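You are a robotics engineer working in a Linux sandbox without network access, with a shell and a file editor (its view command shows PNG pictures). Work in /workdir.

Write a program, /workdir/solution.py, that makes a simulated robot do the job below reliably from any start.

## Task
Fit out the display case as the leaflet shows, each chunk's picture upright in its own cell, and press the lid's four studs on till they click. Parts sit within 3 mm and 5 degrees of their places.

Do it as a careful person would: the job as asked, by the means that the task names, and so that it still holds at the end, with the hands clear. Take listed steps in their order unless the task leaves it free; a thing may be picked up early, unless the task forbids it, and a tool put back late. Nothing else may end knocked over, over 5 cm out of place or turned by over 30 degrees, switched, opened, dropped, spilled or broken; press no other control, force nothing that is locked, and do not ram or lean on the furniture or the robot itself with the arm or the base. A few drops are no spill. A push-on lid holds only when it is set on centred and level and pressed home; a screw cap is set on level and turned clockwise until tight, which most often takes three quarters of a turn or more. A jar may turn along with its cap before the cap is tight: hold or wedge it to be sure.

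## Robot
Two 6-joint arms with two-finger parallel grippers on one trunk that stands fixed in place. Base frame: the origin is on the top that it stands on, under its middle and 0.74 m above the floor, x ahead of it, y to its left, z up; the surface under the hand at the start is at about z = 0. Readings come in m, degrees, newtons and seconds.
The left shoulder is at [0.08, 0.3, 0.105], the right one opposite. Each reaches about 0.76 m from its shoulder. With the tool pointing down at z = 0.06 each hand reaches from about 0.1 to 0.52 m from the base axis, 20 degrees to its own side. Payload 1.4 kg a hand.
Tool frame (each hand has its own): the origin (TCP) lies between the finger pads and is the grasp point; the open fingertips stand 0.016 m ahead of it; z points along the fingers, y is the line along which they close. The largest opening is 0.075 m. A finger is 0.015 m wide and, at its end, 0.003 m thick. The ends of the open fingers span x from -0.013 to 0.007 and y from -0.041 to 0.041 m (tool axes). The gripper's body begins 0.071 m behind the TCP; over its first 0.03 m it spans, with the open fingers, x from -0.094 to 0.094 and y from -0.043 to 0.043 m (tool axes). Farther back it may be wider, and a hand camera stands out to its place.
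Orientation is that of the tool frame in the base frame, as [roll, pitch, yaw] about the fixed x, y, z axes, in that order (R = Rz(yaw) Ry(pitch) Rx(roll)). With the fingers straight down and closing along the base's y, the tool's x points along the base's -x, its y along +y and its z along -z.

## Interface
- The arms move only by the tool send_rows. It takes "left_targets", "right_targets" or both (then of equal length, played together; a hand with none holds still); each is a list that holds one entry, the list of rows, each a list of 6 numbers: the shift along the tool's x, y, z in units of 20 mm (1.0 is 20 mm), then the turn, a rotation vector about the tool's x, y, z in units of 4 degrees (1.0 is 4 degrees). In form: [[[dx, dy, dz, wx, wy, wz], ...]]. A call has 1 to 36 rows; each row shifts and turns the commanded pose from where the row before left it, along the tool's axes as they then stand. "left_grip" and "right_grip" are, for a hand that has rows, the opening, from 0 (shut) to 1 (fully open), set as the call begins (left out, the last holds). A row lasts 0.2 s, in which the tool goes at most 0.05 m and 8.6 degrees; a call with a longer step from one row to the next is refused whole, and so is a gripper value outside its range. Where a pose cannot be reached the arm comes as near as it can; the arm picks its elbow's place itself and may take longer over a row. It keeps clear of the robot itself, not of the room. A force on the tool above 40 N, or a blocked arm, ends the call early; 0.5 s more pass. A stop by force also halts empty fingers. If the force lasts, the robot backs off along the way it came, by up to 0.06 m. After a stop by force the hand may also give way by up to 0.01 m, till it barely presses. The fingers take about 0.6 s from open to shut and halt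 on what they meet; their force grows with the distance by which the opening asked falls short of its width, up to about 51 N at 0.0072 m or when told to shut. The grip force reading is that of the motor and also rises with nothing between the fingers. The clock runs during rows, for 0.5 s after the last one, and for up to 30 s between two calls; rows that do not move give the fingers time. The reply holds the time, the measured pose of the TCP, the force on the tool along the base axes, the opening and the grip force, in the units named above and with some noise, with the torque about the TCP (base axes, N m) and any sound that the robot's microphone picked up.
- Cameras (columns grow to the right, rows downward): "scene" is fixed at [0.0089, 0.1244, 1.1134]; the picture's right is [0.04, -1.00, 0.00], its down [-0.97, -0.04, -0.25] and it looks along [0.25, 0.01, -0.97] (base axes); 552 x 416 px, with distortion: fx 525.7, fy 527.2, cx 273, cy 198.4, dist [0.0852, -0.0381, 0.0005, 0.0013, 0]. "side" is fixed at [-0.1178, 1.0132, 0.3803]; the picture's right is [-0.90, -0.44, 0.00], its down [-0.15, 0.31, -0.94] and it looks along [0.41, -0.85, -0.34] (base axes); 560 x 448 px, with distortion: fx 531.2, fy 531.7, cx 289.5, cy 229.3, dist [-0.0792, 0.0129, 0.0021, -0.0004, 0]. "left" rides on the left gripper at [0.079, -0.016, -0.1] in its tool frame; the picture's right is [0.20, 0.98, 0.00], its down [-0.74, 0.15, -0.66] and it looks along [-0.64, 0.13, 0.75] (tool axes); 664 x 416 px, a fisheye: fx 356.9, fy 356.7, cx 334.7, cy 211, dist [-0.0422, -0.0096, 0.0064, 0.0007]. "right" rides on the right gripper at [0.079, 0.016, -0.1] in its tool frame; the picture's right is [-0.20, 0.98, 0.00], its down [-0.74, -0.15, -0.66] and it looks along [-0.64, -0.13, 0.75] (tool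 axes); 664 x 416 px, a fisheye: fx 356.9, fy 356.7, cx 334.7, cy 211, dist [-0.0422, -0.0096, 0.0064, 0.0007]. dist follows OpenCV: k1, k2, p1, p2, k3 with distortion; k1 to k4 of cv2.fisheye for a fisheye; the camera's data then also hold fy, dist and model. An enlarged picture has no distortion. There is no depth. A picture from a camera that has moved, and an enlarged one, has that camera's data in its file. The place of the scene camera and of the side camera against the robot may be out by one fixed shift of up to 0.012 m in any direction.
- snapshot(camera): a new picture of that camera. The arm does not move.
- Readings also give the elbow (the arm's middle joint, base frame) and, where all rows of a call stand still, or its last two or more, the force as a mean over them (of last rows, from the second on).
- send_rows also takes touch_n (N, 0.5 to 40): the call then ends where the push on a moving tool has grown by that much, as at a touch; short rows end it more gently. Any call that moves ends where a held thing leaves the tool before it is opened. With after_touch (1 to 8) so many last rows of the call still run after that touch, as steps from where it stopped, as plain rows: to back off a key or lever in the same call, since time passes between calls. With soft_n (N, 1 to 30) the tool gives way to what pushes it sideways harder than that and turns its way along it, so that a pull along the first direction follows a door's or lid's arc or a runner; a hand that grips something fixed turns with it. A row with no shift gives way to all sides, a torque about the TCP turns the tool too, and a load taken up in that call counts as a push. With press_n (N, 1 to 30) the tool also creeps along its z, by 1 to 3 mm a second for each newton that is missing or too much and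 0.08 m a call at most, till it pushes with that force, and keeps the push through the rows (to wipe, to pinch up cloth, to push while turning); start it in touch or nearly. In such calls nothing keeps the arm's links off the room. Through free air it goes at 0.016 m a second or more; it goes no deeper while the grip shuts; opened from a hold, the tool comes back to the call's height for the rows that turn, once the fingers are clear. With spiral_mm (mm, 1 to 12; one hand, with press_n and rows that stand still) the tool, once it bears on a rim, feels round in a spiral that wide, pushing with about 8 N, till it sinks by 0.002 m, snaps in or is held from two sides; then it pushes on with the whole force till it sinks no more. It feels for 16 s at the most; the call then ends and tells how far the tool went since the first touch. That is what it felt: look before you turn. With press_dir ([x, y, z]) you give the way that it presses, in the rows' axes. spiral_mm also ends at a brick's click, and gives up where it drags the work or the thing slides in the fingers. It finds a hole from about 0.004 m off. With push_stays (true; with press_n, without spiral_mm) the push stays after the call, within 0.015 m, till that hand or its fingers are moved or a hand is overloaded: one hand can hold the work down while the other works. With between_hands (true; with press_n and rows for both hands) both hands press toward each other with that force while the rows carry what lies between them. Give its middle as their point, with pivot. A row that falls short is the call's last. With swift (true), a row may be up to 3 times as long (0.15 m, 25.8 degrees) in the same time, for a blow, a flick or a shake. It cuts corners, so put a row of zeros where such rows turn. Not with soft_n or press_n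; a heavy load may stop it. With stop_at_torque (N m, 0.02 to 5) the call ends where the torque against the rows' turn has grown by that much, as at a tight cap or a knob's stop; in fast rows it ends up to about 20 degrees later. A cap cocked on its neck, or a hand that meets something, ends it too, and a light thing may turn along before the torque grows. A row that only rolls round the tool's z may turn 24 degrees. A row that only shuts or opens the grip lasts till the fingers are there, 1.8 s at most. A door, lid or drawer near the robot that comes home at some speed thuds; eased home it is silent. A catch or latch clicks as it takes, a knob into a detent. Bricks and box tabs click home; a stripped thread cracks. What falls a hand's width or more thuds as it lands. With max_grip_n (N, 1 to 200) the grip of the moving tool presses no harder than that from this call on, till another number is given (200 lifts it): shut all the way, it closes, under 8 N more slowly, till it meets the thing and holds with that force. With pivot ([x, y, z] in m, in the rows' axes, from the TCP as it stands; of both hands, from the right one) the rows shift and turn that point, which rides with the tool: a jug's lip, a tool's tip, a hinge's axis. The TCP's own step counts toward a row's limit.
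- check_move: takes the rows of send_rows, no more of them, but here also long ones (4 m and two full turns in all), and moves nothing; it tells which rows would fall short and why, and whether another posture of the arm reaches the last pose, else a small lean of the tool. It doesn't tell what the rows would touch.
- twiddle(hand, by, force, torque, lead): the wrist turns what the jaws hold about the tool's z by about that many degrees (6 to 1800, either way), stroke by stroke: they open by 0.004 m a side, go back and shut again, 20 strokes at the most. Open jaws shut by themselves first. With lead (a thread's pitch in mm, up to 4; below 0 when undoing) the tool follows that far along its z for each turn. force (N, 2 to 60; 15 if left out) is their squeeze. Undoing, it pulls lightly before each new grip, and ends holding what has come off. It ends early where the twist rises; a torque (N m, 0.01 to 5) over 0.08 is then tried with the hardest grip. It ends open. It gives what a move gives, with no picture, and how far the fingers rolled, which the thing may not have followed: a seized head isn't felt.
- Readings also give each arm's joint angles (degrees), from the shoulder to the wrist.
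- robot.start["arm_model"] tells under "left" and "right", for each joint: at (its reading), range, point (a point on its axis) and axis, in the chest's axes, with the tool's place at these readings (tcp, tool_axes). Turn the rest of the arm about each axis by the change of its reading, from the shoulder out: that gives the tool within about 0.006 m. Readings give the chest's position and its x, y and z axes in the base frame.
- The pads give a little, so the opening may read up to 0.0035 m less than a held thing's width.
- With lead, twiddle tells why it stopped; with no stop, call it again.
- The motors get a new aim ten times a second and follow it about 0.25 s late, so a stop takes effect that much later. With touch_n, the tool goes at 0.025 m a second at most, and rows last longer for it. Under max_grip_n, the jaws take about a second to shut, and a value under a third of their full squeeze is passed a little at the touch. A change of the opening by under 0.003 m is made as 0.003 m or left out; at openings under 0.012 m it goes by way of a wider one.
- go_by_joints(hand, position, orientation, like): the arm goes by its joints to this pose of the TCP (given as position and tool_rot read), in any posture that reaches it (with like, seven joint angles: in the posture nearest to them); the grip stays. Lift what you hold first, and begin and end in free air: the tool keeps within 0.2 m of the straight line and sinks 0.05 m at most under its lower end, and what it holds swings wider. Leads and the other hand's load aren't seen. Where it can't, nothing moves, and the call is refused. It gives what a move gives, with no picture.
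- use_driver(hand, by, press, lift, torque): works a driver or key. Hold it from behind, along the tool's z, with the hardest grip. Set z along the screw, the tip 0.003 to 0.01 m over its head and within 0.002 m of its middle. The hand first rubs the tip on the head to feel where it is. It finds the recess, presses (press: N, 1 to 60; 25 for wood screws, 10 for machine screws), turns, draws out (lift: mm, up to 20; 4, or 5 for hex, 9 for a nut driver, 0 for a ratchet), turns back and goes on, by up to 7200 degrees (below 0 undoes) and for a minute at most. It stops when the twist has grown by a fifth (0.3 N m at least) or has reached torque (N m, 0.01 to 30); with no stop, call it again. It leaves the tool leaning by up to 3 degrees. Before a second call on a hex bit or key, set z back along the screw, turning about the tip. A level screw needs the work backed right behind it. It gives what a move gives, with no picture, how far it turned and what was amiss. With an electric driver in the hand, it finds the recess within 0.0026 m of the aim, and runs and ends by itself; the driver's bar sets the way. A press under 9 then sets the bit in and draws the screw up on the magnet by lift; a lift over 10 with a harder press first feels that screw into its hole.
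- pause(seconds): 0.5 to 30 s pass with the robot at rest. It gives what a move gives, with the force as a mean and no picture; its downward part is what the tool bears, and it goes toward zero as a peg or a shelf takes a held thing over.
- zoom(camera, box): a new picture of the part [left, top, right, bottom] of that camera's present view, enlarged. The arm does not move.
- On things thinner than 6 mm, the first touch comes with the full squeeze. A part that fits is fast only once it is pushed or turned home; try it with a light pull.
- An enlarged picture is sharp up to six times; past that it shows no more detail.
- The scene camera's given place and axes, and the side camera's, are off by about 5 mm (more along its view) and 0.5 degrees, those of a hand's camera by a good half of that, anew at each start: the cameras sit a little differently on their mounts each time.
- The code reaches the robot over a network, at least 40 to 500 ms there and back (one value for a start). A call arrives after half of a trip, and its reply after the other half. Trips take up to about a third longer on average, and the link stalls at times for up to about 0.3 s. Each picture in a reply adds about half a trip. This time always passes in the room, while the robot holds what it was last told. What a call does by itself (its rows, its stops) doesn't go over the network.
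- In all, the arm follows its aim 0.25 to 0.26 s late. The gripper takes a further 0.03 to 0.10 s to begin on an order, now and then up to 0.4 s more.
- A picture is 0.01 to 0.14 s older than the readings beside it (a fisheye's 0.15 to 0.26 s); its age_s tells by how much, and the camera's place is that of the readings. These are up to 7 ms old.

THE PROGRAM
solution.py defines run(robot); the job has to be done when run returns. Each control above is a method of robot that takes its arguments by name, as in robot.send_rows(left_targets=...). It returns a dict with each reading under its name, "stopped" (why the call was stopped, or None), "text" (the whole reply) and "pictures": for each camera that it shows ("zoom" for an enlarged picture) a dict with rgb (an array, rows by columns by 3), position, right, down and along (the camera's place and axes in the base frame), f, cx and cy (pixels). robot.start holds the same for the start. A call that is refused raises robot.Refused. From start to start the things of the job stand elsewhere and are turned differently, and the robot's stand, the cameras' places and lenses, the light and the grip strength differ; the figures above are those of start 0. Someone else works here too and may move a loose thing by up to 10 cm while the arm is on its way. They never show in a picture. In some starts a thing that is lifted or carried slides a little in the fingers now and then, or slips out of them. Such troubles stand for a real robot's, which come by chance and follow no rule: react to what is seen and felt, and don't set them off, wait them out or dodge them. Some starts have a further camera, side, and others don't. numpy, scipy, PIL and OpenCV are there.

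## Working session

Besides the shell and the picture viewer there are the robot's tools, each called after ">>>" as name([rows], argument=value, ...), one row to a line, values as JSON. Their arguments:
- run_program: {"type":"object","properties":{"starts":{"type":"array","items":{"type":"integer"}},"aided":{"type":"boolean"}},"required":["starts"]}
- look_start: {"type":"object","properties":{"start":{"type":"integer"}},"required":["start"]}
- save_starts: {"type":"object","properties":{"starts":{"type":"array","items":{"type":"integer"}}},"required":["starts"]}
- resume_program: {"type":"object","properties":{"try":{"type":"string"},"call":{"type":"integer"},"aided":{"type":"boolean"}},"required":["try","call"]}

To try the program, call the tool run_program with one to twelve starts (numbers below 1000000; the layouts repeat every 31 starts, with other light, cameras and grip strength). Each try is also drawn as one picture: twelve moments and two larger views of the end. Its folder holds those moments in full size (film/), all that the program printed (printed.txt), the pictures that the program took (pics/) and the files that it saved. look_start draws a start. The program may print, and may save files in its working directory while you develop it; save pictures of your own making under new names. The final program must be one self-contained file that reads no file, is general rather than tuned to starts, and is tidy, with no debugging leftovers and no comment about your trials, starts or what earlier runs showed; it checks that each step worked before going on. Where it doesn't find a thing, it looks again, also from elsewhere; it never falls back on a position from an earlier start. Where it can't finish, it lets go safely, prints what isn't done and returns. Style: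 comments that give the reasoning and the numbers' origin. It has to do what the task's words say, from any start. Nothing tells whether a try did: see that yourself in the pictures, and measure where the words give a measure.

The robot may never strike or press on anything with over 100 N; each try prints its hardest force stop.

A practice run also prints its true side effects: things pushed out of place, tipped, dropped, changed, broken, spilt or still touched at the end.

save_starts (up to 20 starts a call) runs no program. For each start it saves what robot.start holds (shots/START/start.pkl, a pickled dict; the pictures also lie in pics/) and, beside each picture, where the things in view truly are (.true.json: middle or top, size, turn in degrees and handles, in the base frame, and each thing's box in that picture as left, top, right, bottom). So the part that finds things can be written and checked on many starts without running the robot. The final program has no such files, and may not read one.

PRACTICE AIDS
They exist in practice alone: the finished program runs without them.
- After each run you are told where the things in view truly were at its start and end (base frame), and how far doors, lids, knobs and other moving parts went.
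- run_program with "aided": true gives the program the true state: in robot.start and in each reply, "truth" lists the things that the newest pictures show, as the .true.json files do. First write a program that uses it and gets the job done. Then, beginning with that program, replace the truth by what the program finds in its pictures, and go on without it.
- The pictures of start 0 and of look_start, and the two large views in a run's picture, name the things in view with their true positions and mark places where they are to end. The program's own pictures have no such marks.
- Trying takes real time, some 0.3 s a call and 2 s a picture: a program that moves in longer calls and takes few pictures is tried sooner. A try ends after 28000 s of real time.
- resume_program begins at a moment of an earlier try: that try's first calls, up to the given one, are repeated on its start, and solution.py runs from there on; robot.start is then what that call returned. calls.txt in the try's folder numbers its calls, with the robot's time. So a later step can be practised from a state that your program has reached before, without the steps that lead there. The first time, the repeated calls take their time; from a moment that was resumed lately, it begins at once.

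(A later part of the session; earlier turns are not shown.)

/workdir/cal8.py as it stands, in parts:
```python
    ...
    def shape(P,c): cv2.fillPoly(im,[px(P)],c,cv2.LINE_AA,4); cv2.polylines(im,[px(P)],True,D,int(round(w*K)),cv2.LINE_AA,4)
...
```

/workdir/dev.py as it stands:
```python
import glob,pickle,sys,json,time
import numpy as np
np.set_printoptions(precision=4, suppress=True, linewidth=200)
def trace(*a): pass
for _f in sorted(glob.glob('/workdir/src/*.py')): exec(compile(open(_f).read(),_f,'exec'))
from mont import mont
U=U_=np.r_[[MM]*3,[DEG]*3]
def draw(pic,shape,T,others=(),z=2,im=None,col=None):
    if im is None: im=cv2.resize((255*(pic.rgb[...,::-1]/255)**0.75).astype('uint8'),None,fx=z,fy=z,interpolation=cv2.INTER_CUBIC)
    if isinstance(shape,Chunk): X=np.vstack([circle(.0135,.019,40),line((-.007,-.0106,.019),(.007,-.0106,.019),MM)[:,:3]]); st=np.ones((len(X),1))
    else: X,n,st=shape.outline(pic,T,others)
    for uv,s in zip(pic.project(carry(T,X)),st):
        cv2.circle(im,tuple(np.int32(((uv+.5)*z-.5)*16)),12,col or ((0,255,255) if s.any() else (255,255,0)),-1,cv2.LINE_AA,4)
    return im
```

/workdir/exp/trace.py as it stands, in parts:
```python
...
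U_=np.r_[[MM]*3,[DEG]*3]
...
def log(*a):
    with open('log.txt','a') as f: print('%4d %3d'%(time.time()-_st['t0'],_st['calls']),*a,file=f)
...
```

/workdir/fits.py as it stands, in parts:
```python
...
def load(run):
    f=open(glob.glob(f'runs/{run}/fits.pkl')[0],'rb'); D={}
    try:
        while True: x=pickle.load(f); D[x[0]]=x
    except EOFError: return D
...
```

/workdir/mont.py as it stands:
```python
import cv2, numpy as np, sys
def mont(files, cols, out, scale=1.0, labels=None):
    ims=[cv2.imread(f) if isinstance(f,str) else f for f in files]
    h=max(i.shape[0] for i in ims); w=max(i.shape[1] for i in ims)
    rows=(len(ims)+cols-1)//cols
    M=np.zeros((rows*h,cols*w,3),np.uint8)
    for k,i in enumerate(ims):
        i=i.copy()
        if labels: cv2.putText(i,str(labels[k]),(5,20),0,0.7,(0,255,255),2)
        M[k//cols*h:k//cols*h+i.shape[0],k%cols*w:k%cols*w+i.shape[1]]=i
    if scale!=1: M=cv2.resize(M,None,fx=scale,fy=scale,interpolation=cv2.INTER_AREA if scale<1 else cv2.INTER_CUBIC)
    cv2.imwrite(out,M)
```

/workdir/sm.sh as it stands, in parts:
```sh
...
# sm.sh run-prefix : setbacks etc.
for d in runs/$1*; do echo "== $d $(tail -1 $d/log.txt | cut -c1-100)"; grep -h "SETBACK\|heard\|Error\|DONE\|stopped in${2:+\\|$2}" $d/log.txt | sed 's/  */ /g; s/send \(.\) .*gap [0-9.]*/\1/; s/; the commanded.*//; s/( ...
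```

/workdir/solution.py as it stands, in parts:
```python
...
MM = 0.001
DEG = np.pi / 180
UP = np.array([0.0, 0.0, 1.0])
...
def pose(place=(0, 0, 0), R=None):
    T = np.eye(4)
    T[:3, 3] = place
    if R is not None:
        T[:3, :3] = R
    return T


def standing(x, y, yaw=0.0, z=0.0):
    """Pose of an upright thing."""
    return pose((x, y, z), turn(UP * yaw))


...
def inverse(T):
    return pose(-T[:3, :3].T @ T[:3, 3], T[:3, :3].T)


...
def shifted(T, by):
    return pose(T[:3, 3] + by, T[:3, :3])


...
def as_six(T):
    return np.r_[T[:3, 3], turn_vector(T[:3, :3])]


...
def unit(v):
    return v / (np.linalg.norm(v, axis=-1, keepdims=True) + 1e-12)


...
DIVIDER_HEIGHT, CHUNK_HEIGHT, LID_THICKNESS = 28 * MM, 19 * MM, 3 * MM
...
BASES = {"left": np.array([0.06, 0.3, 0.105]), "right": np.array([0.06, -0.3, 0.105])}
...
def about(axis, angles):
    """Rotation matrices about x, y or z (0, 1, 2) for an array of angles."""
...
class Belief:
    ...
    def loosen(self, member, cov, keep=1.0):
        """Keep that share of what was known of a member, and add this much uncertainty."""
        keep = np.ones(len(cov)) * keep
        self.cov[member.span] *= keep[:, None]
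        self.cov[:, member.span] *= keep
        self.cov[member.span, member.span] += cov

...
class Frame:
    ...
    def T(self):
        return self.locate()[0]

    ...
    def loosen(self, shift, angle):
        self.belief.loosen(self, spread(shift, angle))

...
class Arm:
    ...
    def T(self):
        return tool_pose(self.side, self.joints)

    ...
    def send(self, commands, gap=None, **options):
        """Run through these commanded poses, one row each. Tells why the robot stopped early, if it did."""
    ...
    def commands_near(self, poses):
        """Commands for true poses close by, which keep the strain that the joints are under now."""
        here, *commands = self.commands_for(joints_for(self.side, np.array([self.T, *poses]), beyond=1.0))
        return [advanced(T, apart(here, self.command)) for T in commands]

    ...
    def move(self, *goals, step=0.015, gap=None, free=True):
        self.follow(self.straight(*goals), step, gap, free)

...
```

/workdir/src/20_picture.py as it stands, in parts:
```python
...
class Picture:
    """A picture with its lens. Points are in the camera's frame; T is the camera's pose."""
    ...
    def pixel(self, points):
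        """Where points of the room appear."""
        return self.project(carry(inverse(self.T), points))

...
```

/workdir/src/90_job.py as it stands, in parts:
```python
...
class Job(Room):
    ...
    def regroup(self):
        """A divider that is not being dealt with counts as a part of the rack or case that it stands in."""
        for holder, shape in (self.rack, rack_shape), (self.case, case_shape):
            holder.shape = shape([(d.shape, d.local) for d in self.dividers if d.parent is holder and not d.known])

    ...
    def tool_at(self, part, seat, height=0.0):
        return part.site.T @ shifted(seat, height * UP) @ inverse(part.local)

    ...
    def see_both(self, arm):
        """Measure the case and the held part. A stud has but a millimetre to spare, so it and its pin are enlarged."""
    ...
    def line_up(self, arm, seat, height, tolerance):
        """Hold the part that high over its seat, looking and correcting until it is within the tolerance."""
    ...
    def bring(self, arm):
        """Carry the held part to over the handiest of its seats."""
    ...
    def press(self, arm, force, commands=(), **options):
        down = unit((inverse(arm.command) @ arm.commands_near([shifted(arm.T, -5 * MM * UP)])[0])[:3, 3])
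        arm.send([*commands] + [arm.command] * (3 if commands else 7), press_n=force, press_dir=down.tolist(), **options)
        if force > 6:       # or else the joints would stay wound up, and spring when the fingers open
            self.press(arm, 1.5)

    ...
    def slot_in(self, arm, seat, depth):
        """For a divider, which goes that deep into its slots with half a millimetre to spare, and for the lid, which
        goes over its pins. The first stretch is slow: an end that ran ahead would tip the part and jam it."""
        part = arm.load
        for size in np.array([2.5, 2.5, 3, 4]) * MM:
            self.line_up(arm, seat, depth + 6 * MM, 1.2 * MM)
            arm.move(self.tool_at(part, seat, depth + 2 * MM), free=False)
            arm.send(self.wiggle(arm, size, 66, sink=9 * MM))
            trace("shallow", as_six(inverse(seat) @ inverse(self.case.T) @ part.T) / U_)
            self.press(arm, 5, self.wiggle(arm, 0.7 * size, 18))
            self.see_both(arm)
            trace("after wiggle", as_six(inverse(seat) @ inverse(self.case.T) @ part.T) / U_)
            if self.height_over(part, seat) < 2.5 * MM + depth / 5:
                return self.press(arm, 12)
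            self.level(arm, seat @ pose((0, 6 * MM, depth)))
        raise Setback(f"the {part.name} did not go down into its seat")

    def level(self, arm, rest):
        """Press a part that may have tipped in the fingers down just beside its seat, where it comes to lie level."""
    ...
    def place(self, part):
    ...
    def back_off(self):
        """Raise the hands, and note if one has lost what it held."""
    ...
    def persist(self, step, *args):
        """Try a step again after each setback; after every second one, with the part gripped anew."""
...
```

>>> run_program(starts=[22,17,21,23,26,27,28,30], aided=true)

```text
start 22: the program ran to its end; ended at 1470 s after 595 calls; force stops 0; side effects: none; picture: runs/023_start22/film.png
truly, at the start (base frame, m): display case middle [0.233, -0.118, 0.024], turned 107.0 degrees; long divider middle [0.32, 0.235, 0.019], turned -90.0 degrees; short divider middle [0.224, 0.235, 0.019], turned -90.0 degrees; short divider middle [0.256, 0.235, 0.019], turned -90.0 degrees; short divider middle [0.288, 0.235, 0.019], turned -90.0 degrees; red painted chunk middle [0.319, -0.649, 0.01], turned -67.0 degrees; yellow painted chunk middle [0.169, -0.488, 0.01], turned 144.0 degrees; blue painted chunk middle [0.187, -0.642, 0.01], turned -128.0 degrees; pink painted chunk middle [0.3, -0.463, 0.01], turned 2.0 degrees; green painted chunk middle [0.52, -0.304, 0.01], turned -99.0 degrees; black painted chunk middle [0.403, -0.263, 0.01], turned -121.0 degrees; orange painted chunk middle [0.323, -0.4, 0.01], turned 0.0 degrees; purple painted chunk middle [0.407, -0.1, 0.01], turned -45.0 degrees; clear lid middle [0.506, -0.544, 0.012], turned 122.0 degrees; press stud middle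 [0.087, 0.103, 0.008], turned 179.0 degrees; press stud middle [0.577, 0.275, 0.008], turned -14.0 degrees
truly, at the end (base frame, m): display case middle [0.232, -0.119, 0.024], turned 107.0 degrees; long divider middle [0.232, -0.119, 0.022], turned -74.0 degrees; short divider middle [0.212, -0.054, 0.022], turned -163.0 degrees; short divider middle [0.251, -0.184, 0.022], turned -164.0 degrees; short divider middle [0.232, -0.119, 0.022], turned 17.0 degrees; red painted chunk middle [0.301, -0.601, 0.01], turned -64.0 degrees; blue painted chunk middle [0.18, -0.501, 0.01], turned 42.0 degrees; pink painted chunk middle [0.301, -0.452, 0.01], turned 2.0 degrees; green painted chunk middle [0.448, -0.26, 0.01], turned -99.0 degrees; black painted chunk middle [0.341, -0.31, 0.01], turned -117.0 degrees; orange painted chunk middle [0.324, -0.382, 0.01], turned 0.0 degrees; purple painted chunk middle [0.302, -0.031, 0.01], turned -45.0 degrees; clear lid middle [0.506, -0.544, 0.012], turned 122.0 degrees; press stud middle [0.168, 0.116, 0.008], turned 175.0 degrees; press stud middle [0.173, -0.04, 0.016], turned 23.0 degrees; press stud middle [0.268, -0.195, 0.016], turned -161.0 degrees

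start 17: the program ran to its end; ended at 599 s after 298 calls; force stops 0; side effects: none; picture: runs/023_start17/film.png
truly, at the start (base frame, m): display case middle [0.303, -0.155, 0.024], turned 91.0 degrees; long divider middle [0.318, 0.217, 0.019], turned -97.0 degrees; short divider middle [0.223, 0.228, 0.019], turned -97.0 degrees; short divider middle [0.255, 0.224, 0.019], turned -97.0 degrees; short divider middle [0.286, 0.221, 0.019], turned -97.0 degrees; red painted chunk middle [0.463, -0.284, 0.01], turned 102.0 degrees; yellow painted chunk middle [0.192, -0.359, 0.01], turned -16.0 degrees; blue painted chunk middle [0.129, -0.422, 0.01], turned 82.0 degrees; pink painted chunk middle [0.465, -0.138, 0.01], turned -113.0 degrees; green painted chunk middle [0.327, -0.501, 0.01], turned 129.0 degrees; black painted chunk middle [0.422, -0.529, 0.01], turned -104.0 degrees; orange painted chunk middle [0.393, -0.592, 0.01], turned -33.0 degrees; purple painted chunk middle [0.147, -0.222, 0.01], turned -172.0 degrees; clear lid middle [0.535, -0.403, 0.012], turned 2.0 degrees; press stud middle [0.453, -0.083, 0.008], turned -52.0 degrees; press stud middle [0.56, 0.331, 0.008], turned -92.0 degrees
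truly, at the end (base frame, m): display case middle [0.302, -0.155, 0.024], turned 91.0 degrees; long divider middle [0.302, -0.155, 0.022], turned 91.0 degrees; short divider middle [0.301, -0.087, 0.022], turned 1.0 degrees; short divider middle [0.303, -0.223, 0.022], turned -179.0 degrees; short divider middle [0.302, -0.155, 0.022], turned -179.0 degrees; red painted chunk middle [0.324, -0.266, 0.018], turned 92.0 degrees; yellow painted chunk middle [0.203, -0.356, 0.01], turned -16.0 degrees; blue painted chunk middle [0.254, -0.323, 0.01], turned 81.0 degrees; pink painted chunk middle [0.458, -0.16, 0.01], turned -134.0 degrees; green painted chunk middle [0.339, -0.452, 0.01], turned 128.0 degrees; black painted chunk middle [0.431, -0.472, 0.014], turned -104.0 degrees; orange painted chunk middle [0.445, -0.425, 0.019], turned -18.0 degrees; purple painted chunk middle [0.147, -0.222, 0.01], turned -172.0 degrees; clear lid middle [0.535, -0.403, 0.012], turned 2.0 degrees; press stud middle [0.434, -0.066, 0.008], turned -52.0 degrees; press stud middle [0.29, 0.029, 0.008], turned 87.0 degrees

start 21: the program ran to its end; ended at 970 s after 419 calls; force stops 0; side effects: none; picture: runs/023_start21/film.png
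truly, at the start (base frame, m): display case middle [0.35, 0.204, 0.024], turned -92.0 degrees; long divider middle [0.393, 0.543, 0.019], turned -88.0 degrees; short divider middle [0.297, 0.539, 0.019], turned -88.0 degrees; short divider middle [0.329, 0.54, 0.019], turned -88.0 degrees; short divider middle [0.361, 0.542, 0.019], turned -88.0 degrees; red painted chunk middle [0.172, -0.129, 0.01], turned -131.0 degrees; yellow painted chunk middle [0.142, 0.211, 0.01], turned -62.0 degrees; blue painted chunk middle [0.288, -0.194, 0.01], turned -143.0 degrees; pink painted chunk middle [0.105, 0.088, 0.01], turned -15.0 degrees; green painted chunk middle [0.455, 0.019, 0.01], turned 158.0 degrees; black painted chunk middle [0.358, -0.122, 0.01], turned -55.0 degrees; orange painted chunk middle [0.293, -0.019, 0.01], turned -67.0 degrees; purple painted chunk middle [0.231, 0.253, 0.01], turned -163.0 degrees; clear lid middle [0.528, -0.184, 0.012], turned -114.0 degrees; press stud middle [0.197, 0.352, 0.008], turned -89.0 degrees; press stud middle [0.457, 0.424, 0.008], turned 108.0 degrees
truly, at the end (base frame, m): display case middle [0.349, 0.204, 0.024], turned -92.0 degrees; long divider middle [0.349, 0.203, 0.022], turned -92.0 degrees; short divider middle [0.347, 0.135, 0.022], turned 178.0 degrees; short divider middle [0.351, 0.271, 0.022], turned -2.0 degrees; short divider middle [0.349, 0.203, 0.022], turned 178.0 degrees; red painted chunk middle [0.182, -0.106, 0.01], turned -130.0 degrees; yellow painted chunk middle [0.226, 0.199, 0.01], turned -61.0 degrees; blue painted chunk middle [0.34, -0.049, 0.01], turned -145.0 degrees; pink painted chunk middle [0.223, 0.058, 0.01], turned -15.0 degrees; green painted chunk middle [0.386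, 0.226, 0.018], turned 85.0 degrees; black painted chunk middle [0.362, 0.018, 0.01], turned -49.0 degrees; orange painted chunk middle [0.3, 0.005, 0.01], turned -68.0 degrees; purple painted chunk middle [0.309, 0.15, 0.023], turned -179.0 degrees; clear lid middle [0.528, -0.184, 0.012], turned -114.0 degrees; press stud middle [0.262, 0.351, 0.008], turned -89.0 degrees; press stud middle [0.451, 0.41, 0.008], turned 108.0 degrees

start 23: the program ran to its end; ended at 1094 s after 423 calls; force stops 0; side effects: none; picture: runs/023_start23/film.png
truly, at the start (base frame, m): display case middle [0.351, 0.188, 0.024], turned -90.0 degrees; long divider middle [0.312, 0.588, 0.019], turned -61.0 degrees; short divider middle [0.228, 0.541, 0.019], turned -61.0 degrees; short divider middle [0.256, 0.556, 0.019], turned -61.0 degrees; short divider middle [0.284, 0.572, 0.019], turned -61.0 degrees; red painted chunk middle [0.243, -0.008, 0.01], turned 18.0 degrees; yellow painted chunk middle [0.23, 0.2, 0.01], turned 135.0 degrees; blue painted chunk middle [0.241, -0.124, 0.01], turned 138.0 degrees; pink painted chunk middle [0.097, -0.01, 0.01], turned 104.0 degrees; green painted chunk middle [0.32, -0.322, 0.01], turned -32.0 degrees; black painted chunk middle [0.264, -0.289, 0.01], turned 91.0 degrees; orange painted chunk middle [0.305, -0.047, 0.01], turned -95.0 degrees; purple painted chunk middle [0.478, 0.165, 0.01], turned -127.0 degrees; clear lid middle [0.536, -0.155, 0.012], turned -68.0 degrees; press stud middle [0.158, 0.344, 0.008], turned -76.0 degrees; press stud middle [0.435, 0.372, 0.008], turned 71.0 degrees
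truly, at the end (base frame, m): display case middle [0.351, 0.188, 0.024], turned -89.0 degrees; long divider middle [0.351, 0.188, 0.022], turned -89.0 degrees; short divider middle [0.352, 0.12, 0.022], turned -179.0 degrees; short divider middle [0.35, 0.256, 0.022], turned -179.0 degrees; short divider middle [0.351, 0.188, 0.022], turned -179.0 degrees; red painted chunk middle [0.246, 0.001, 0.01], turned 18.0 degrees; yellow painted chunk middle [0.293, 0.199, 0.046], turned 135.0 degrees; blue painted chunk middle [0.387, 0.08, 0.018], turned 138.0 degrees; pink painted chunk middle [0.139, 0.009, 0.01], turned 104.0 degrees; green painted chunk middle [0.274, -0.166, 0.01], turned 89.0 degrees; black painted chunk middle [0.24, -0.15, 0.01], turned -178.0 degrees; orange painted chunk middle [0.309, 0.03, 0.017], turned 6.0 degrees; purple painted chunk middle [0.433, 0.16, 0.017], turned -88.0 degrees; clear lid middle [0.536, -0.155, 0.012], turned -68.0 degrees; press stud middle [0.34, 0.096, 0.016], turned -63.0 degrees; press stud middle [0.354, 0.353, 0.008], turned 69.0 degrees

start 26: the program ran to its end; ended at 632 s after 263 calls; force stops 0; side effects: none; picture: runs/023_start26/film.png
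truly, at the start (base frame, m): display case middle [0.301, 0.147, 0.024], turned -1.0 degrees; long divider middle [0.384, 0.382, 0.019], turned -113.0 degrees; short divider middle [0.295, 0.419, 0.019], turned -113.0 degrees; short divider middle [0.325, 0.407, 0.019], turned -113.0 degrees; short divider middle [0.354, 0.395, 0.019], turned -113.0 degrees; red painted chunk middle [0.307, -0.077, 0.01], turned -103.0 degrees; yellow painted chunk middle [0.221, -0.145, 0.01], turned -152.0 degrees; blue painted chunk middle [0.347, -0.229, 0.01], turned -176.0 degrees; pink painted chunk middle [0.299, 0.001, 0.01], turned -156.0 degrees; green painted chunk middle [0.171, -0.251, 0.01], turned 22.0 degrees; black painted chunk middle [0.29, -0.259, 0.01], turned 164.0 degrees; orange painted chunk middle [0.236, -0.036, 0.01], turned 98.0 degrees; purple painted chunk middle [0.152, -0.048, 0.01], turned 132.0 degrees; clear lid middle [0.546, -0.068, 0.012], turned 11.0 degrees; press stud middle [0.264, 0.561, 0.008], turned -77.0 degrees; press stud middle [0.28, 0.297, 0.008], turned 129.0 degrees
truly, at the end (base frame, m): display case middle [0.301, 0.147, 0.024], turned -1.0 degrees; long divider middle [0.301, 0.147, 0.022], turned 178.0 degrees; short divider middle [0.37, 0.146, 0.022], turned 89.0 degrees; short divider middle [0.234, 0.149, 0.022], turned 89.0 degrees; short divider middle [0.301, 0.148, 0.022], turned 89.0 degrees; red painted chunk middle [0.262, 0.116, 0.018], turned 49.0 degrees; yellow painted chunk middle [0.22, -0.13, 0.01], turned -162.0 degrees; blue painted chunk middle [0.28, -0.165, 0.01], turned -167.0 degrees; pink painted chunk middle [0.349, 0.045, 0.01], turned 137.0 degrees; green painted chunk middle [0.325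, -0.063, 0.01], turned 170.0 degrees; black painted chunk middle [0.308, -0.27, 0.01], turned 164.0 degrees; orange painted chunk middle [0.24, -0.026, 0.01], turned 98.0 degrees; purple painted chunk middle [0.259, -0.069, 0.017], turned -149.0 degrees; clear lid middle [0.546, -0.068, 0.012], turned 11.0 degrees; press stud middle [0.332, 0.356, 0.021], turned -77.0 degrees; press stud middle [0.298, 0.275, 0.008], turned 132.0 degrees

start 27: the program ran to its end; ended at 571 s after 258 calls; force stops 0; side effects: none; picture: runs/023_start27/film.png
truly, at the start (base frame, m): display case middle [0.306, 0.116, 0.024], turned 9.0 degrees; long divider middle [0.319, 0.394, 0.019], turned -73.0 degrees; short divider middle [0.227, 0.366, 0.019], turned -73.0 degrees; short divider middle [0.257, 0.375, 0.019], turned -73.0 degrees; short divider middle [0.288, 0.385, 0.019], turned -73.0 degrees; red painted chunk middle [0.252, -0.109, 0.01], turned 163.0 degrees; yellow painted chunk middle [0.398, -0.308, 0.01], turned -171.0 degrees; blue painted chunk middle [0.207, -0.034, 0.01], turned -84.0 degrees; pink painted chunk middle [0.438, -0.084, 0.01], turned -162.0 degrees; green painted chunk middle [0.084, -0.121, 0.01], turned -147.0 degrees; black painted chunk middle [0.156, -0.269, 0.01], turned 151.0 degrees; orange painted chunk middle [0.194, -0.205, 0.01], turned -105.0 degrees; purple painted chunk middle [0.346, -0.138, 0.01], turned 123.0 degrees; clear lid middle [0.56, -0.318, 0.012], turned -72.0 degrees; press stud middle [0.464, 0.607, 0.008], turned -94.0 degrees; press stud middle [0.389, 0.431, 0.008], turned 51.0 degrees
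truly, at the end (base frame, m): display case middle [0.306, 0.115, 0.024], turned 9.0 degrees; long divider middle [0.306, 0.115, 0.022], turned 9.0 degrees; short divider middle [0.373, 0.126, 0.022], turned -81.0 degrees; short divider middle [0.238, 0.105, 0.022], turned -81.0 degrees; short divider middle [0.305, 0.115, 0.022], turned -81.0 degrees; red painted chunk middle [0.247, 0.053, 0.046], turned 164.0 degrees; yellow painted chunk middle [0.376, -0.284, 0.01], turned -171.0 degrees; blue painted chunk middle [0.206, -0.023, 0.01], turned -85.0 degrees; pink painted chunk middle [0.398, -0.072, 0.01], turned -130.0 degrees; green painted chunk middle [0.084, -0.121, 0.01], turned -147.0 degrees; black painted chunk middle [0.229, -0.168, 0.01], turned 133.0 degrees; orange painted chunk middle [0.262, -0.038, 0.01], turned -105.0 degrees; purple painted chunk middle [0.353, -0.135, 0.01], turned 119.0 degrees; clear lid middle [0.56, -0.318, 0.012], turned -72.0 degrees; press stud middle [0.262, 0.22, 0.008], turned -72.0 degrees; press stud middle [0.412, 0.38, 0.008], turned 51.0 degrees

start 28: the program ran to its end; ended at 1229 s after 466 calls; force stops 0; side effects: none; picture: runs/023_start28/film.png
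truly, at the start (base frame, m): display case middle [0.338, 0.2, 0.024], turned -90.0 degrees; long divider middle [0.318, 0.584, 0.019], turned -67.0 degrees; short divider middle [0.23, 0.546, 0.019], turned -67.0 degrees; short divider middle [0.26, 0.559, 0.019], turned -67.0 degrees; short divider middle [0.289, 0.572, 0.019], turned -67.0 degrees; red painted chunk middle [0.132, 0.081, 0.01], turned -36.0 degrees; yellow painted chunk middle [0.268, -0.153, 0.01], turned -120.0 degrees; blue painted chunk middle [0.338, 0.0, 0.01], turned 75.0 degrees; pink painted chunk middle [0.227, 0.299, 0.01], turned 21.0 degrees; green painted chunk middle [0.436, -0.175, 0.01], turned -94.0 degrees; black painted chunk middle [0.101, -0.179, 0.01], turned 73.0 degrees; orange painted chunk middle [0.299, -0.085, 0.01], turned 79.0 degrees; purple painted chunk middle [0.484, 0.103, 0.01], turned 40.0 degrees; clear lid middle [0.576, -0.123, 0.012], turned -92.0 degrees; press stud middle [0.444, 0.364, 0.008], turned 68.0 degrees; press stud middle [0.287, 0.412, 0.008], turned 53.0 degrees
truly, at the end (base frame, m): display case middle [0.337, 0.2, 0.024], turned -89.0 degrees; long divider middle [0.337, 0.2, 0.022], turned -89.0 degrees; short divider middle [0.337, 0.132, 0.022], turned -179.0 degrees; short divider middle [0.336, 0.268, 0.022], turned -179.0 degrees; short divider middle [0.337, 0.2, 0.022], turned -179.0 degrees; red painted chunk middle [0.15, 0.084, 0.01], turned -36.0 degrees; yellow painted chunk middle [0.377, 0.036, 0.015], turned 144.0 degrees; blue painted chunk middle [0.361, 0.087, 0.018], turned -102.0 degrees; pink painted chunk middle [0.314, 0.245, 0.018], turned -179.0 degrees; green painted chunk middle [0.266, -0.011, 0.017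], turned -101.0 degrees; black painted chunk middle [0.109, -0.15, 0.01], turned 66.0 degrees; orange painted chunk middle [0.297, -0.058, 0.01], turned 102.0 degrees; purple painted chunk middle [0.362, 0.087, 0.037], turned 32.0 degrees; clear lid middle [0.576, -0.123, 0.012], turned -92.0 degrees; press stud middle [0.271, 0.419, 0.008], turned -17.0 degrees; press stud middle [0.459, 0.097, 0.008], turned 150.0 degrees

start 30: the program ran to its end; ended at 535 s after 251 calls; force stops 0; side effects: none; picture: runs/023_start30/film.png
truly, at the start (base frame, m): display case middle [0.345, 0.159, 0.024], turned -87.0 degrees; long divider middle [0.359, 0.463, 0.019], turned -68.0 degrees; short divider middle [0.27, 0.428, 0.019], turned -68.0 degrees; short divider middle [0.3, 0.44, 0.019], turned -68.0 degrees; short divider middle [0.329, 0.452, 0.019], turned -68.0 degrees; red painted chunk middle [0.176, -0.067, 0.01], turned 76.0 degrees; yellow painted chunk middle [0.221, 0.178, 0.01], turned -109.0 degrees; blue painted chunk middle [0.215, -0.23, 0.01], turned -12.0 degrees; pink painted chunk middle [0.228, 0.0, 0.01], turned 59.0 degrees; green painted chunk middle [0.121, 0.155, 0.01], turned 139.0 degrees; black painted chunk middle [0.169, -0.18, 0.01], turned 0.0 degrees; orange painted chunk middle [0.204, 0.081, 0.01], turned 10.0 degrees; purple painted chunk middle [0.299, -0.038, 0.01], turned 113.0 degrees; clear lid middle [0.522, -0.188, 0.012], turned 135.0 degrees; press stud middle [0.452, 0.33, 0.008], turned 176.0 degrees; press stud middle [0.498, 0.28, 0.008], turned 119.0 degrees
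truly, at the end (base frame, m): display case middle [0.345, 0.159, 0.024], turned -87.0 degrees; long divider middle [0.345, 0.159, 0.022], turned -87.0 degrees; short divider middle [0.349, 0.091, 0.022], turned 3.0 degrees; short divider middle [0.341, 0.227, 0.022], turned 3.0 degrees; short divider middle [0.345, 0.159, 0.022], turned 3.0 degrees; red painted chunk middle [0.309, 0.052, 0.018], turned -112.0 degrees; yellow painted chunk middle [0.251, 0.173, 0.01], turned -109.0 degrees; blue painted chunk middle [0.19, -0.133, 0.01], turned -47.0 degrees; pink painted chunk middle [0.346, 0.029, 0.046], turned 59.0 degrees; green painted chunk middle [0.248, 0.19, 0.029], turned 139.0 degrees; black painted chunk middle [0.206, -0.071, 0.01], turned -53.0 degrees; orange painted chunk middle [0.247, 0.087, 0.01], turned 13.0 degrees; purple painted chunk middle [0.31, -0.001, 0.017], turned -178.0 degrees; clear lid middle [0.522, -0.188, 0.012], turned 135.0 degrees; press stud middle [0.353, 0.315, 0.008], turned -78.0 degrees; press stud middle [0.475, 0.287, 0.008], turned 118.0 degrees
```

```bash
cd /workdir; for d in runs/023*; do echo "== $d wiggles $(grep -c 'after wiggle' $d/log.txt) $(tail -1 $d/log.txt)"; grep -h "SETBACK" $d/log.txt | cut -c1-130| head -4; grep " END" $d/log.txt | grep -v "divider\|case\|lid" | awk '$NF>5{printf "%s:%s:%s ", $4,$(NF-1),$NF}'; echo; done; python - <<'E'
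from dev import *
ims=[]
for s in (17,21,23,26,28,30):
    d=pickle.load(open(f'runs/023_start{s}/end.pkl','rb')); m=Picture.__new__(Picture); m.__dict__=d
    t=pickle.load(open(sorted(glob.glob(f'runs/023_start{s}/state*.pkl'))[-1],'rb'))['truth']
    c=m.pixel(np.array(t[0]['centre'])+[-.03,-.05,0]).astype(int); c=np.clip(c-[270,200],0,[m.width-540,m.height-400])
    ims.append(m.rgb[c[1]:c[1]+400,c[0]:c[0]+540,::-1])
cv2.imwrite('v/a.png',np.vstack([np.hstack(ims[:3]),np.hstack(ims[3:])]))
E
```

```text
== runs/023_start17 wiggles 5  759 293 DONE
 340  98 SETBACK#1 the short divider 2 is not in the hand as it was @ install place bring see_both see_load
 343 100 SETBACK#2 the short divider 2 is not in the hand as it was @ install place bring see_both see_load
 748 281 SETBACK the right arm was held up
red:0.02]:180 orange:0.02]:90 press:0.01]:88 
== runs/023_start21 wiggles 16 1512 418 DONE
 583 139 SETBACK#1 the short divider 2 did not go down into its seat @ install place slot_in
 675 161 SETBACK#2 the short divider 2 is not in the hand as it was @ install place slot_in see_both see_load
1033 245 SETBACK#3 the short divider 3 did not go down into its seat @ install place slot_in
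green:0.02]:180 purple:0.02]:90 
== runs/023_start22 wiggles 23 2130 577 DONE
 690 179 SETBACK#1 the short divider 2 did not go down into its seat @ install place slot_in
 798 204 SETBACK#2 the short divider 2 is not in the hand as it was @ install place slot_in line_up see_both see_load
1036 257 SETBACK#3 the short divider 2 is not in the hand as it was @ install place slot_in see_both see_load
1043 260 SETBACK#4 the short divider 2 is not in the hand as it was @ install place bring see_both see_load
press:0.02]:88 
== runs/023_start23 wiggles 16 1548 422 DONE
 542 120 SETBACK#1 the short divider 1 did not go down into its seat @ install place slot_in
 885 199 SETBACK#2 the short divider 2 did not go down into its seat @ install place slot_in
1004 223 SETBACK#3 the short divider 2 is not in the hand as it was @ install place slot_in see_both see_load
orange:0.02]:90 purple:0.02]:90 
== runs/023_start26 wiggles 5  764 262 DONE
red:0.02]:180 pink:0.01]:180 green:0.01]:180 purple:0.02]:90 
== runs/023_start27 wiggles 5  723 255 DONE
 661 213 SETBACK no clear way for the right arm
press:0.01]:88 
== runs/023_start28 wiggles 21 1816 463 DONE
 441  98 SETBACK#1 the short divider 1 did not go down into its seat @ install place slot_in
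 737 168 SETBACK#2 the short divider 2 did not go down into its seat @ install place slot_in
 945 212 SETBACK#3 the short divider 2 is not in the hand as it was @ install place slot_in see_both see_load
1239 269 SETBACK#4 the short divider 2 did not go down into its seat @ install place slot_in
yellow:0.01]:90 blue:0.02]:180 pink:0.02]:180 green:0.02]:90 press:0.01]:88 press:0.01]:88 
== runs/023_start30 wiggles 4  674 250 DONE
red:0.02]:180 purple:0.02]:90 press:0.01]:90 
```

View /workdir/v/a.png

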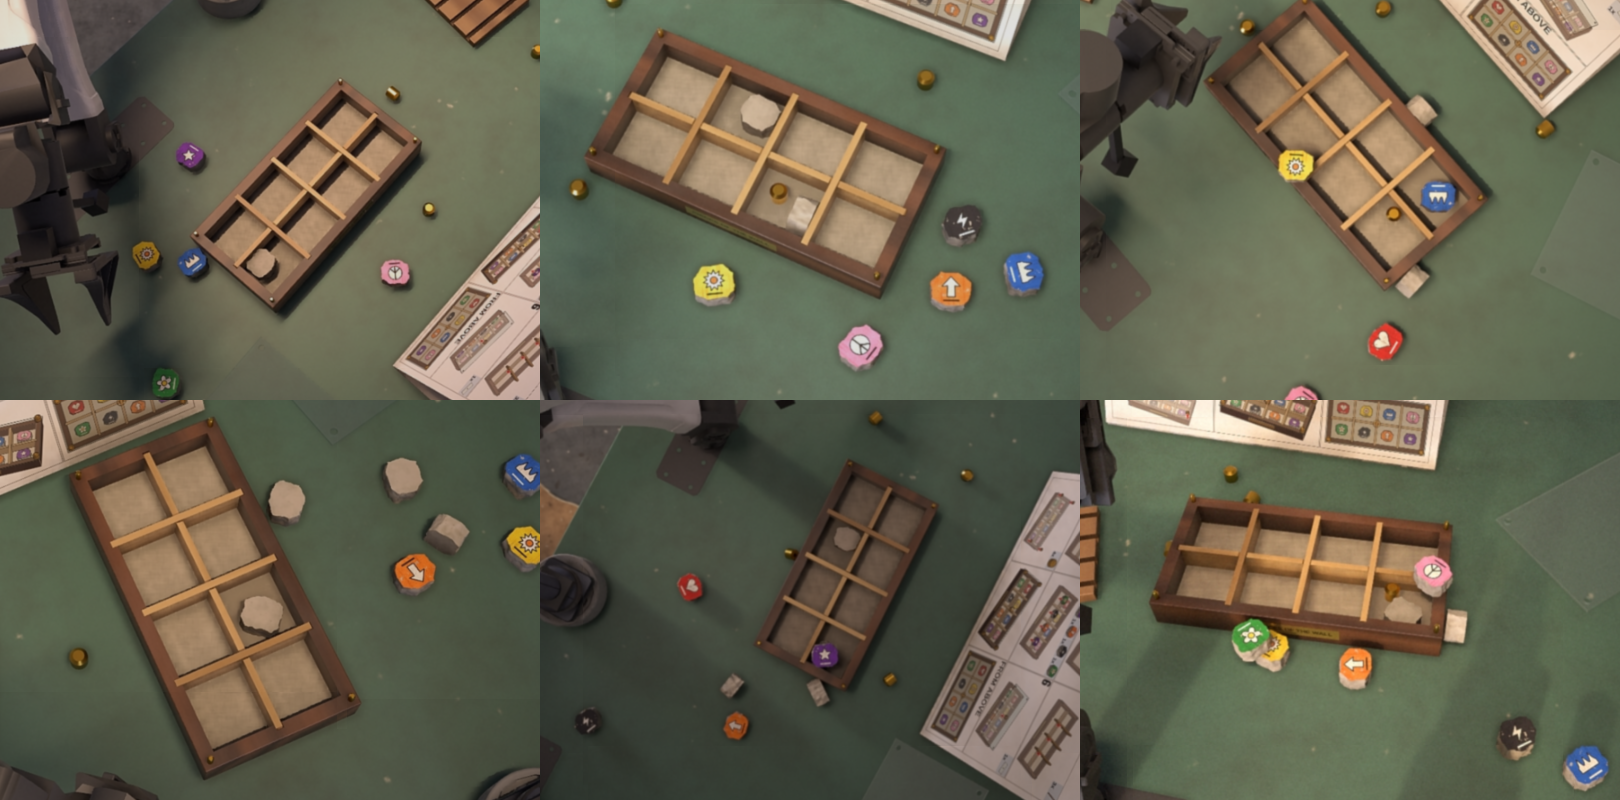

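```bash
cd /workdir && for s in 21 22 28; do echo == $s; grep "plan\|after wiggle\|shallow" runs/023_start$s/log.txt | sed 's/  */ /g' | cut -d' ' -f4- | cut -c1-80 | awk '/^shallow/{printf "%s  ",$0; next}{print}' | head -14; done; for s in 17 26 27 23 30; do grep -m1 "after wiggle" runs/023_start$s/log.txt; done
```

```text
== 21
plan long divider at [0.39 0.55 0. ] cost 0.16 direct 0.16 left tilt 5 None
shallow [-2.1 0.45 21.95 -0.02 0.68 0.01]  after wiggle [-2.23 0.65 14.9 0.21 1.91 0.29]
shallow [ 1.09 0.16 22.21 0.12 -0.33 -0.09]  after wiggle [ 2.41 0.35 0.81 0.41 -1.19 0.21]
plan short divider 1 at [0.35 0.54 0. ] cost 0.00 direct 0.00 left tilt 0 None
shallow [ 0.02 -0.26 22.22 0.07 0.25 -0.13]  after wiggle [ 0.62 0.18 1.23 0.08 0.09 -0.04]
plan short divider 2 at [0.32 0.54 0. ] cost 0.00 direct 0.00 left tilt 0 None
shallow [ 2.25 0.87 23.2 0.05 -0.2 -0.24]  after wiggle [ 4.91 0.51 21.63 -0.02 -6.23 -0.1 ]
shallow [ 0.25 -0.25 23.13 0.15 0.22 0.13]  after wiggle [ 0.22 0.43 22.88 0.34 -1.11 -0.13]
shallow [ 0.04 -0.65 22.2 -0.29 0.29 -0.47]  after wiggle [ 0.51 -0.1 9.99 -0.02 0.45 -0.2 ]
shallow [ 1.25 0.17 20.68 -0.03 -0.3 -0.05]  after wiggle [ 4.69 0.47 18.79 0.05 -9.54 -0.09]
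shallow [ 0.61 0.07 21.04 0.2 -0.02 -0.1 ]  after wiggle [ 3.38 0.43 18.37 0.06 -8.86 -0.33]
shallow [-1.25 -0.08 20.55 -0.1 0.44 0.04]  plan short divider 2 at [0.46 0.21 0. ] cost 0.02 direct 0.02 left tilt 0 None
shallow [-0.64 -0.56 21.22 -0.02 0.4 -0.24]  after wiggle [-0.97 -0.16 2.32 -0.11 -0.26 0.02]
plan short divider 3 at [0.29 0.54 0. ] cost 0.00 direct 0.00 left tilt 0 None
== 22
plan long divider at [0.32 0.24 0. ] cost 0.70 direct 0.70 left tilt 15 None
shallow [ 0.56 -0.02 22.01 0.1 -0.36 -0.12]  after wiggle [ 2.35 -0.12 13.5 0.21 -1.92 0.1 ]
shallow [ 2.01 0.48 24.78 -0.09 -0.5 0.07]  after wiggle [ 5.58 0.45 13.77 0.08 -2.27 0.17]
shallow [-0.33 0.62 20.88 -0.11 0.24 0.17]  after wiggle [-0.61 0.24 -0.23 -0.09 0.46 0.24]
plan short divider 1 at [0.3 0.23 0. ] cost 2.79 direct 3.15 left tilt 0 [0.22 0
plan short divider 1 at [0.22 0.11 0. ] cost 0.10 direct 0.10 right tilt 5 None
shallow [-0.67 0.29 22.37 0. 0.3 -0.06]  after wiggle [ 0.01 0.05 1.69 -0.02 -0.12 0.25]
plan short divider 2 at [0.27 0.23 0. ] cost 2.78 direct 3.22 left tilt 0 [0.22 
plan short divider 2 at [0.22 0.1 0. ] cost 0.09 direct 0.09 right tilt 5 None
shallow [ 3.98 0.7 25.06 -0.08 -0.2 0.08]  after wiggle [ 5.54 0.33 24.75 -0.07 -1.79 -0.23]
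shallow [ 2.48 0.43 23.58 -0.06 -0.59 -0. ]  after wiggle [ 3.29 0.06 23.57 -0.11 -1.71 0.07]
shallow [ 1.67 0.47 22.43 -0.38 -0.25 -0.15]  after wiggle [ 3.72 0.08 22.29 -0.32 -4.85 0.04]
shallow [ 3.2 0.33 21.62 0.39 -0.72 -0.28]  after wiggle [ 5.77 0.07 20.14 0.34 -7.74 0.28]
shallow [ 0.94 1.42 22.16 -0.16 -0.04 -0.14]  after wiggle [ 3.13 0.21 20.31 -0.29 -6.86 0.17]
== 28
plan long divider at [0.31 0.58 0. ] cost 0.00 direct 0.00 left tilt 0 None
shallow [-0.59 0.06 20.61 -0.27 0.24 0.05]  after wiggle [-1.31 -0.19 0.55 0.15 0.17 0.14]
plan short divider 1 at [0.29 0.57 0. ] cost 0.00 direct 0.00 left tilt 0 None
shallow [ 2.87 0.55 25.46 0.59 -0.07 0.19]  after wiggle [ 3.32 0.62 25.96 0.32 -0.72 0.25]
shallow [ 3.68 0.59 26.05 0.35 -0.31 -0.05]  after wiggle [ 3.98 0.45 26.18 0.18 -0.91 -0.03]
shallow [ 3.54 0.63 25.46 0.34 -0.7 -0.39]  after wiggle [ 3.66 0.78 25.68 -0.06 -1.39 -0.29]
shallow [ 5.37 0.78 26.11 0.5 -0.78 -0.34]  after wiggle [ 5.48 0.09 26.52 0.45 -1.21 -0.08]
shallow [-0.3 0.99 20.39 -0.07 0.17 -0.11]  after wiggle [ 0.45 0.44 0.9 -0.19 0.27 -0.27]
plan short divider 2 at [0.26 0.56 0. ] cost 0.00 direct 0.00 left tilt 0 None
shallow [ 3.12 0.37 24.27 -0.04 -0.34 0.02]  after wiggle [ 4.46 0.27 24.23 -0.13 -2.16 0.16]
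shallow [ 2.06 0.29 24.24 0.09 -0.39 0.07]  after wiggle [ 2.6 0.32 23.92 -0.08 -1.84 -0.09]
shallow [ 3.21 0.19 24.07 -0.08 -0.28 -0.37]  after wiggle [ 4.01 -0.33 24.18 -0.06 -1.93 0.11]
shallow [ 4.71 -0.21 22.41 -0.04 -0.71 -0.51]  after wiggle [ 6.42 -0.38 23.01 0.22 -4.5 -0.01]
shallow [ 0.99 0.31 22.89 0.22 0.05 -0.07]  after wiggle [ 2.31 0.1 21.56 0.16 -5.71 -0.13]
 246  58 after wiggle [-1.57  0.02  0.06 -0.13  0.34 -0.03]
 218  44 after wiggle [ 1.34 -0.07  0.82  0.24 -0.26  0.07]
 226  44 after wiggle [ 2.2  -0.62 14.96  0.14 -2.12  0.16]
 227  45 after wiggle [ 1.88  1.31 15.47  0.73 -2.3   0.49]
 213  41 after wiggle [-1.5  -0.06  0.39  0.31  0.26  0.01]
```

```bash
cd /workdir && cat > exp/e8.py <<'E'
import traceback
def old(job,arm,size,rows,sink=0.0):
    part, poses = arm.load, []
    for k in range(1, rows + 1):
        one, other, lengthwise = size * min((k + 3) / 16, 1, (rows - k) / 4) * np.sin(np.array([1.57, 1.1, 0.45]) * k)
        change = standing(lengthwise, (one + other) / 2, (one - other) / (2 * part.shape.high[0]), -sink * (k / rows) ** 0.6)
        poses.append(part.T @ change @ inverse(part.local))
    job.case.loosen([MM, MM, 0], [0, 0, 0.3 * DEG])
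    return arm.commands_near(poses)
# row, x, height A, height B, swing A, swing B
KEYS=np.array([(0,0,6,6,0,0),(4,2.5,2,12,0,0),(9,2.5,-2,9,.3,0),(15,2.5,-3,8,1,0),(24,2.5,-4,7,1,0),(28,2,-7,6,.3,0),(35,-3,-7,6,.3,0),(38,-3.5,-7,2,0,0),(43,-4,-7,-2,0,.3),(49,-4,-7,-3,0,1),(58,-4,-7,-4,0,1),(64,-1,-8,-8,0,0)])
def two(job,arm,seat,size,end):
    part=arm.load; half=part.shape.high[0]; poses=[]
    for k in range(1,65):
        x,a,b,sa,sb=(np.interp(k,KEYS[:,0],c) for c in KEYS.T[1:])
        sa,sb=np.array([sa,sb])*size*np.sin(1.25*k)
        ch=standing(end*x*MM,(sa+sb)/2,end*(sb-sa)/2/half,DIVIDER_HEIGHT+(a+b)/2*MM)@pose(R=about(1,end*(a-b)*MM/2/half))
        poses.append(job.tool_at(part,seat@ch))
    job.case.loosen([MM, MM, 0], [0, 0, 0.3 * DEG])
    return arm.commands_near(poses)
def run(robot):
    try:
        job=Job(robot); job.persist(job.survey); job.persist(job.find_front)
        for part in job.dividers[:3]:
            part.known=True; job.regroup(); arm=job.persist(job.fetch,part); seat=job.bring(arm)
            off=lambda:(as_six(inverse(seat)@inverse(job.case.T)@part.T)/U_).round(1)
            near=-np.sign(inverse(part.local)[0,3])
            for v in 'NFONFO':
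              try:
                job.line_up(arm,seat,0.034,1.2*MM); o0=off()
                if v=='O':
                    arm.move(job.tool_at(part,seat,0.03),free=False); arm.send(old(job,arm,1.5*MM,36,8*MM)); o1=''
                else:
                    cs=two(job,arm,seat,3*MM,near if v=='N' else -near); arm.send(cs[:36]); o1=off(); arm.send(cs[36:])
                o2=off(); job.press(arm,3,old(job,arm,1.5*MM,18)); job.press(arm,3); o3=off()
                ok=o3[2]<8; log('TRY',part.name,v,ok,o0,o1,o2,o3,'near',near,'radial %.1f'%(part.T[:2,0]@unit((part.T[:3,3]-BASES[arm.side])[:2])))
                if ok: arm.move(shifted(arm.T,0.036*UP),step=.008); job.see_both(arm)
                else: job.level(arm,seat@pose((0,6*MM,DIVIDER_HEIGHT)))
              except Setback as e: log('SETBACK',e)
            job.persist(job.install,part) if False else None
            for k in range(4):
                try: job.place(part); break
                except Setback as e: log('SETBACK',e); job.back_off()
        log('DONE')
    except Exception: log(traceback.format_exc())
Job.wiggle=old
E
sed -i 's/self.wiggle(arm, size, 66, sink=9 \* MM)/self.wiggle(arm, size, 36, sink=8 * MM)/; s/\[2.5, 2.5, 3, 4\]/[1.5, 2, 2.5, 3.5]/' src/90_job.py
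cat src/*.py exp/trace.py exp/e8.py > solution.py; for d in runs/022*; do echo -n "$(grep 'after wiggle\|LEFT.*\(divider\|lid\)' $d/log.txt | awk '/LEFT/{printf "%d ",n; n=0; next}{n++}') | "; done
```

```text
1 2 2  | 1 1 1 1  | 1 1 2 1 1  |  | 1 2 1 1 1  | 8  | 2 2 1 1 1  | 1 1 1 1 3  |  | 3 1 1 1 1  |  | 1 1 1 1  | 
```

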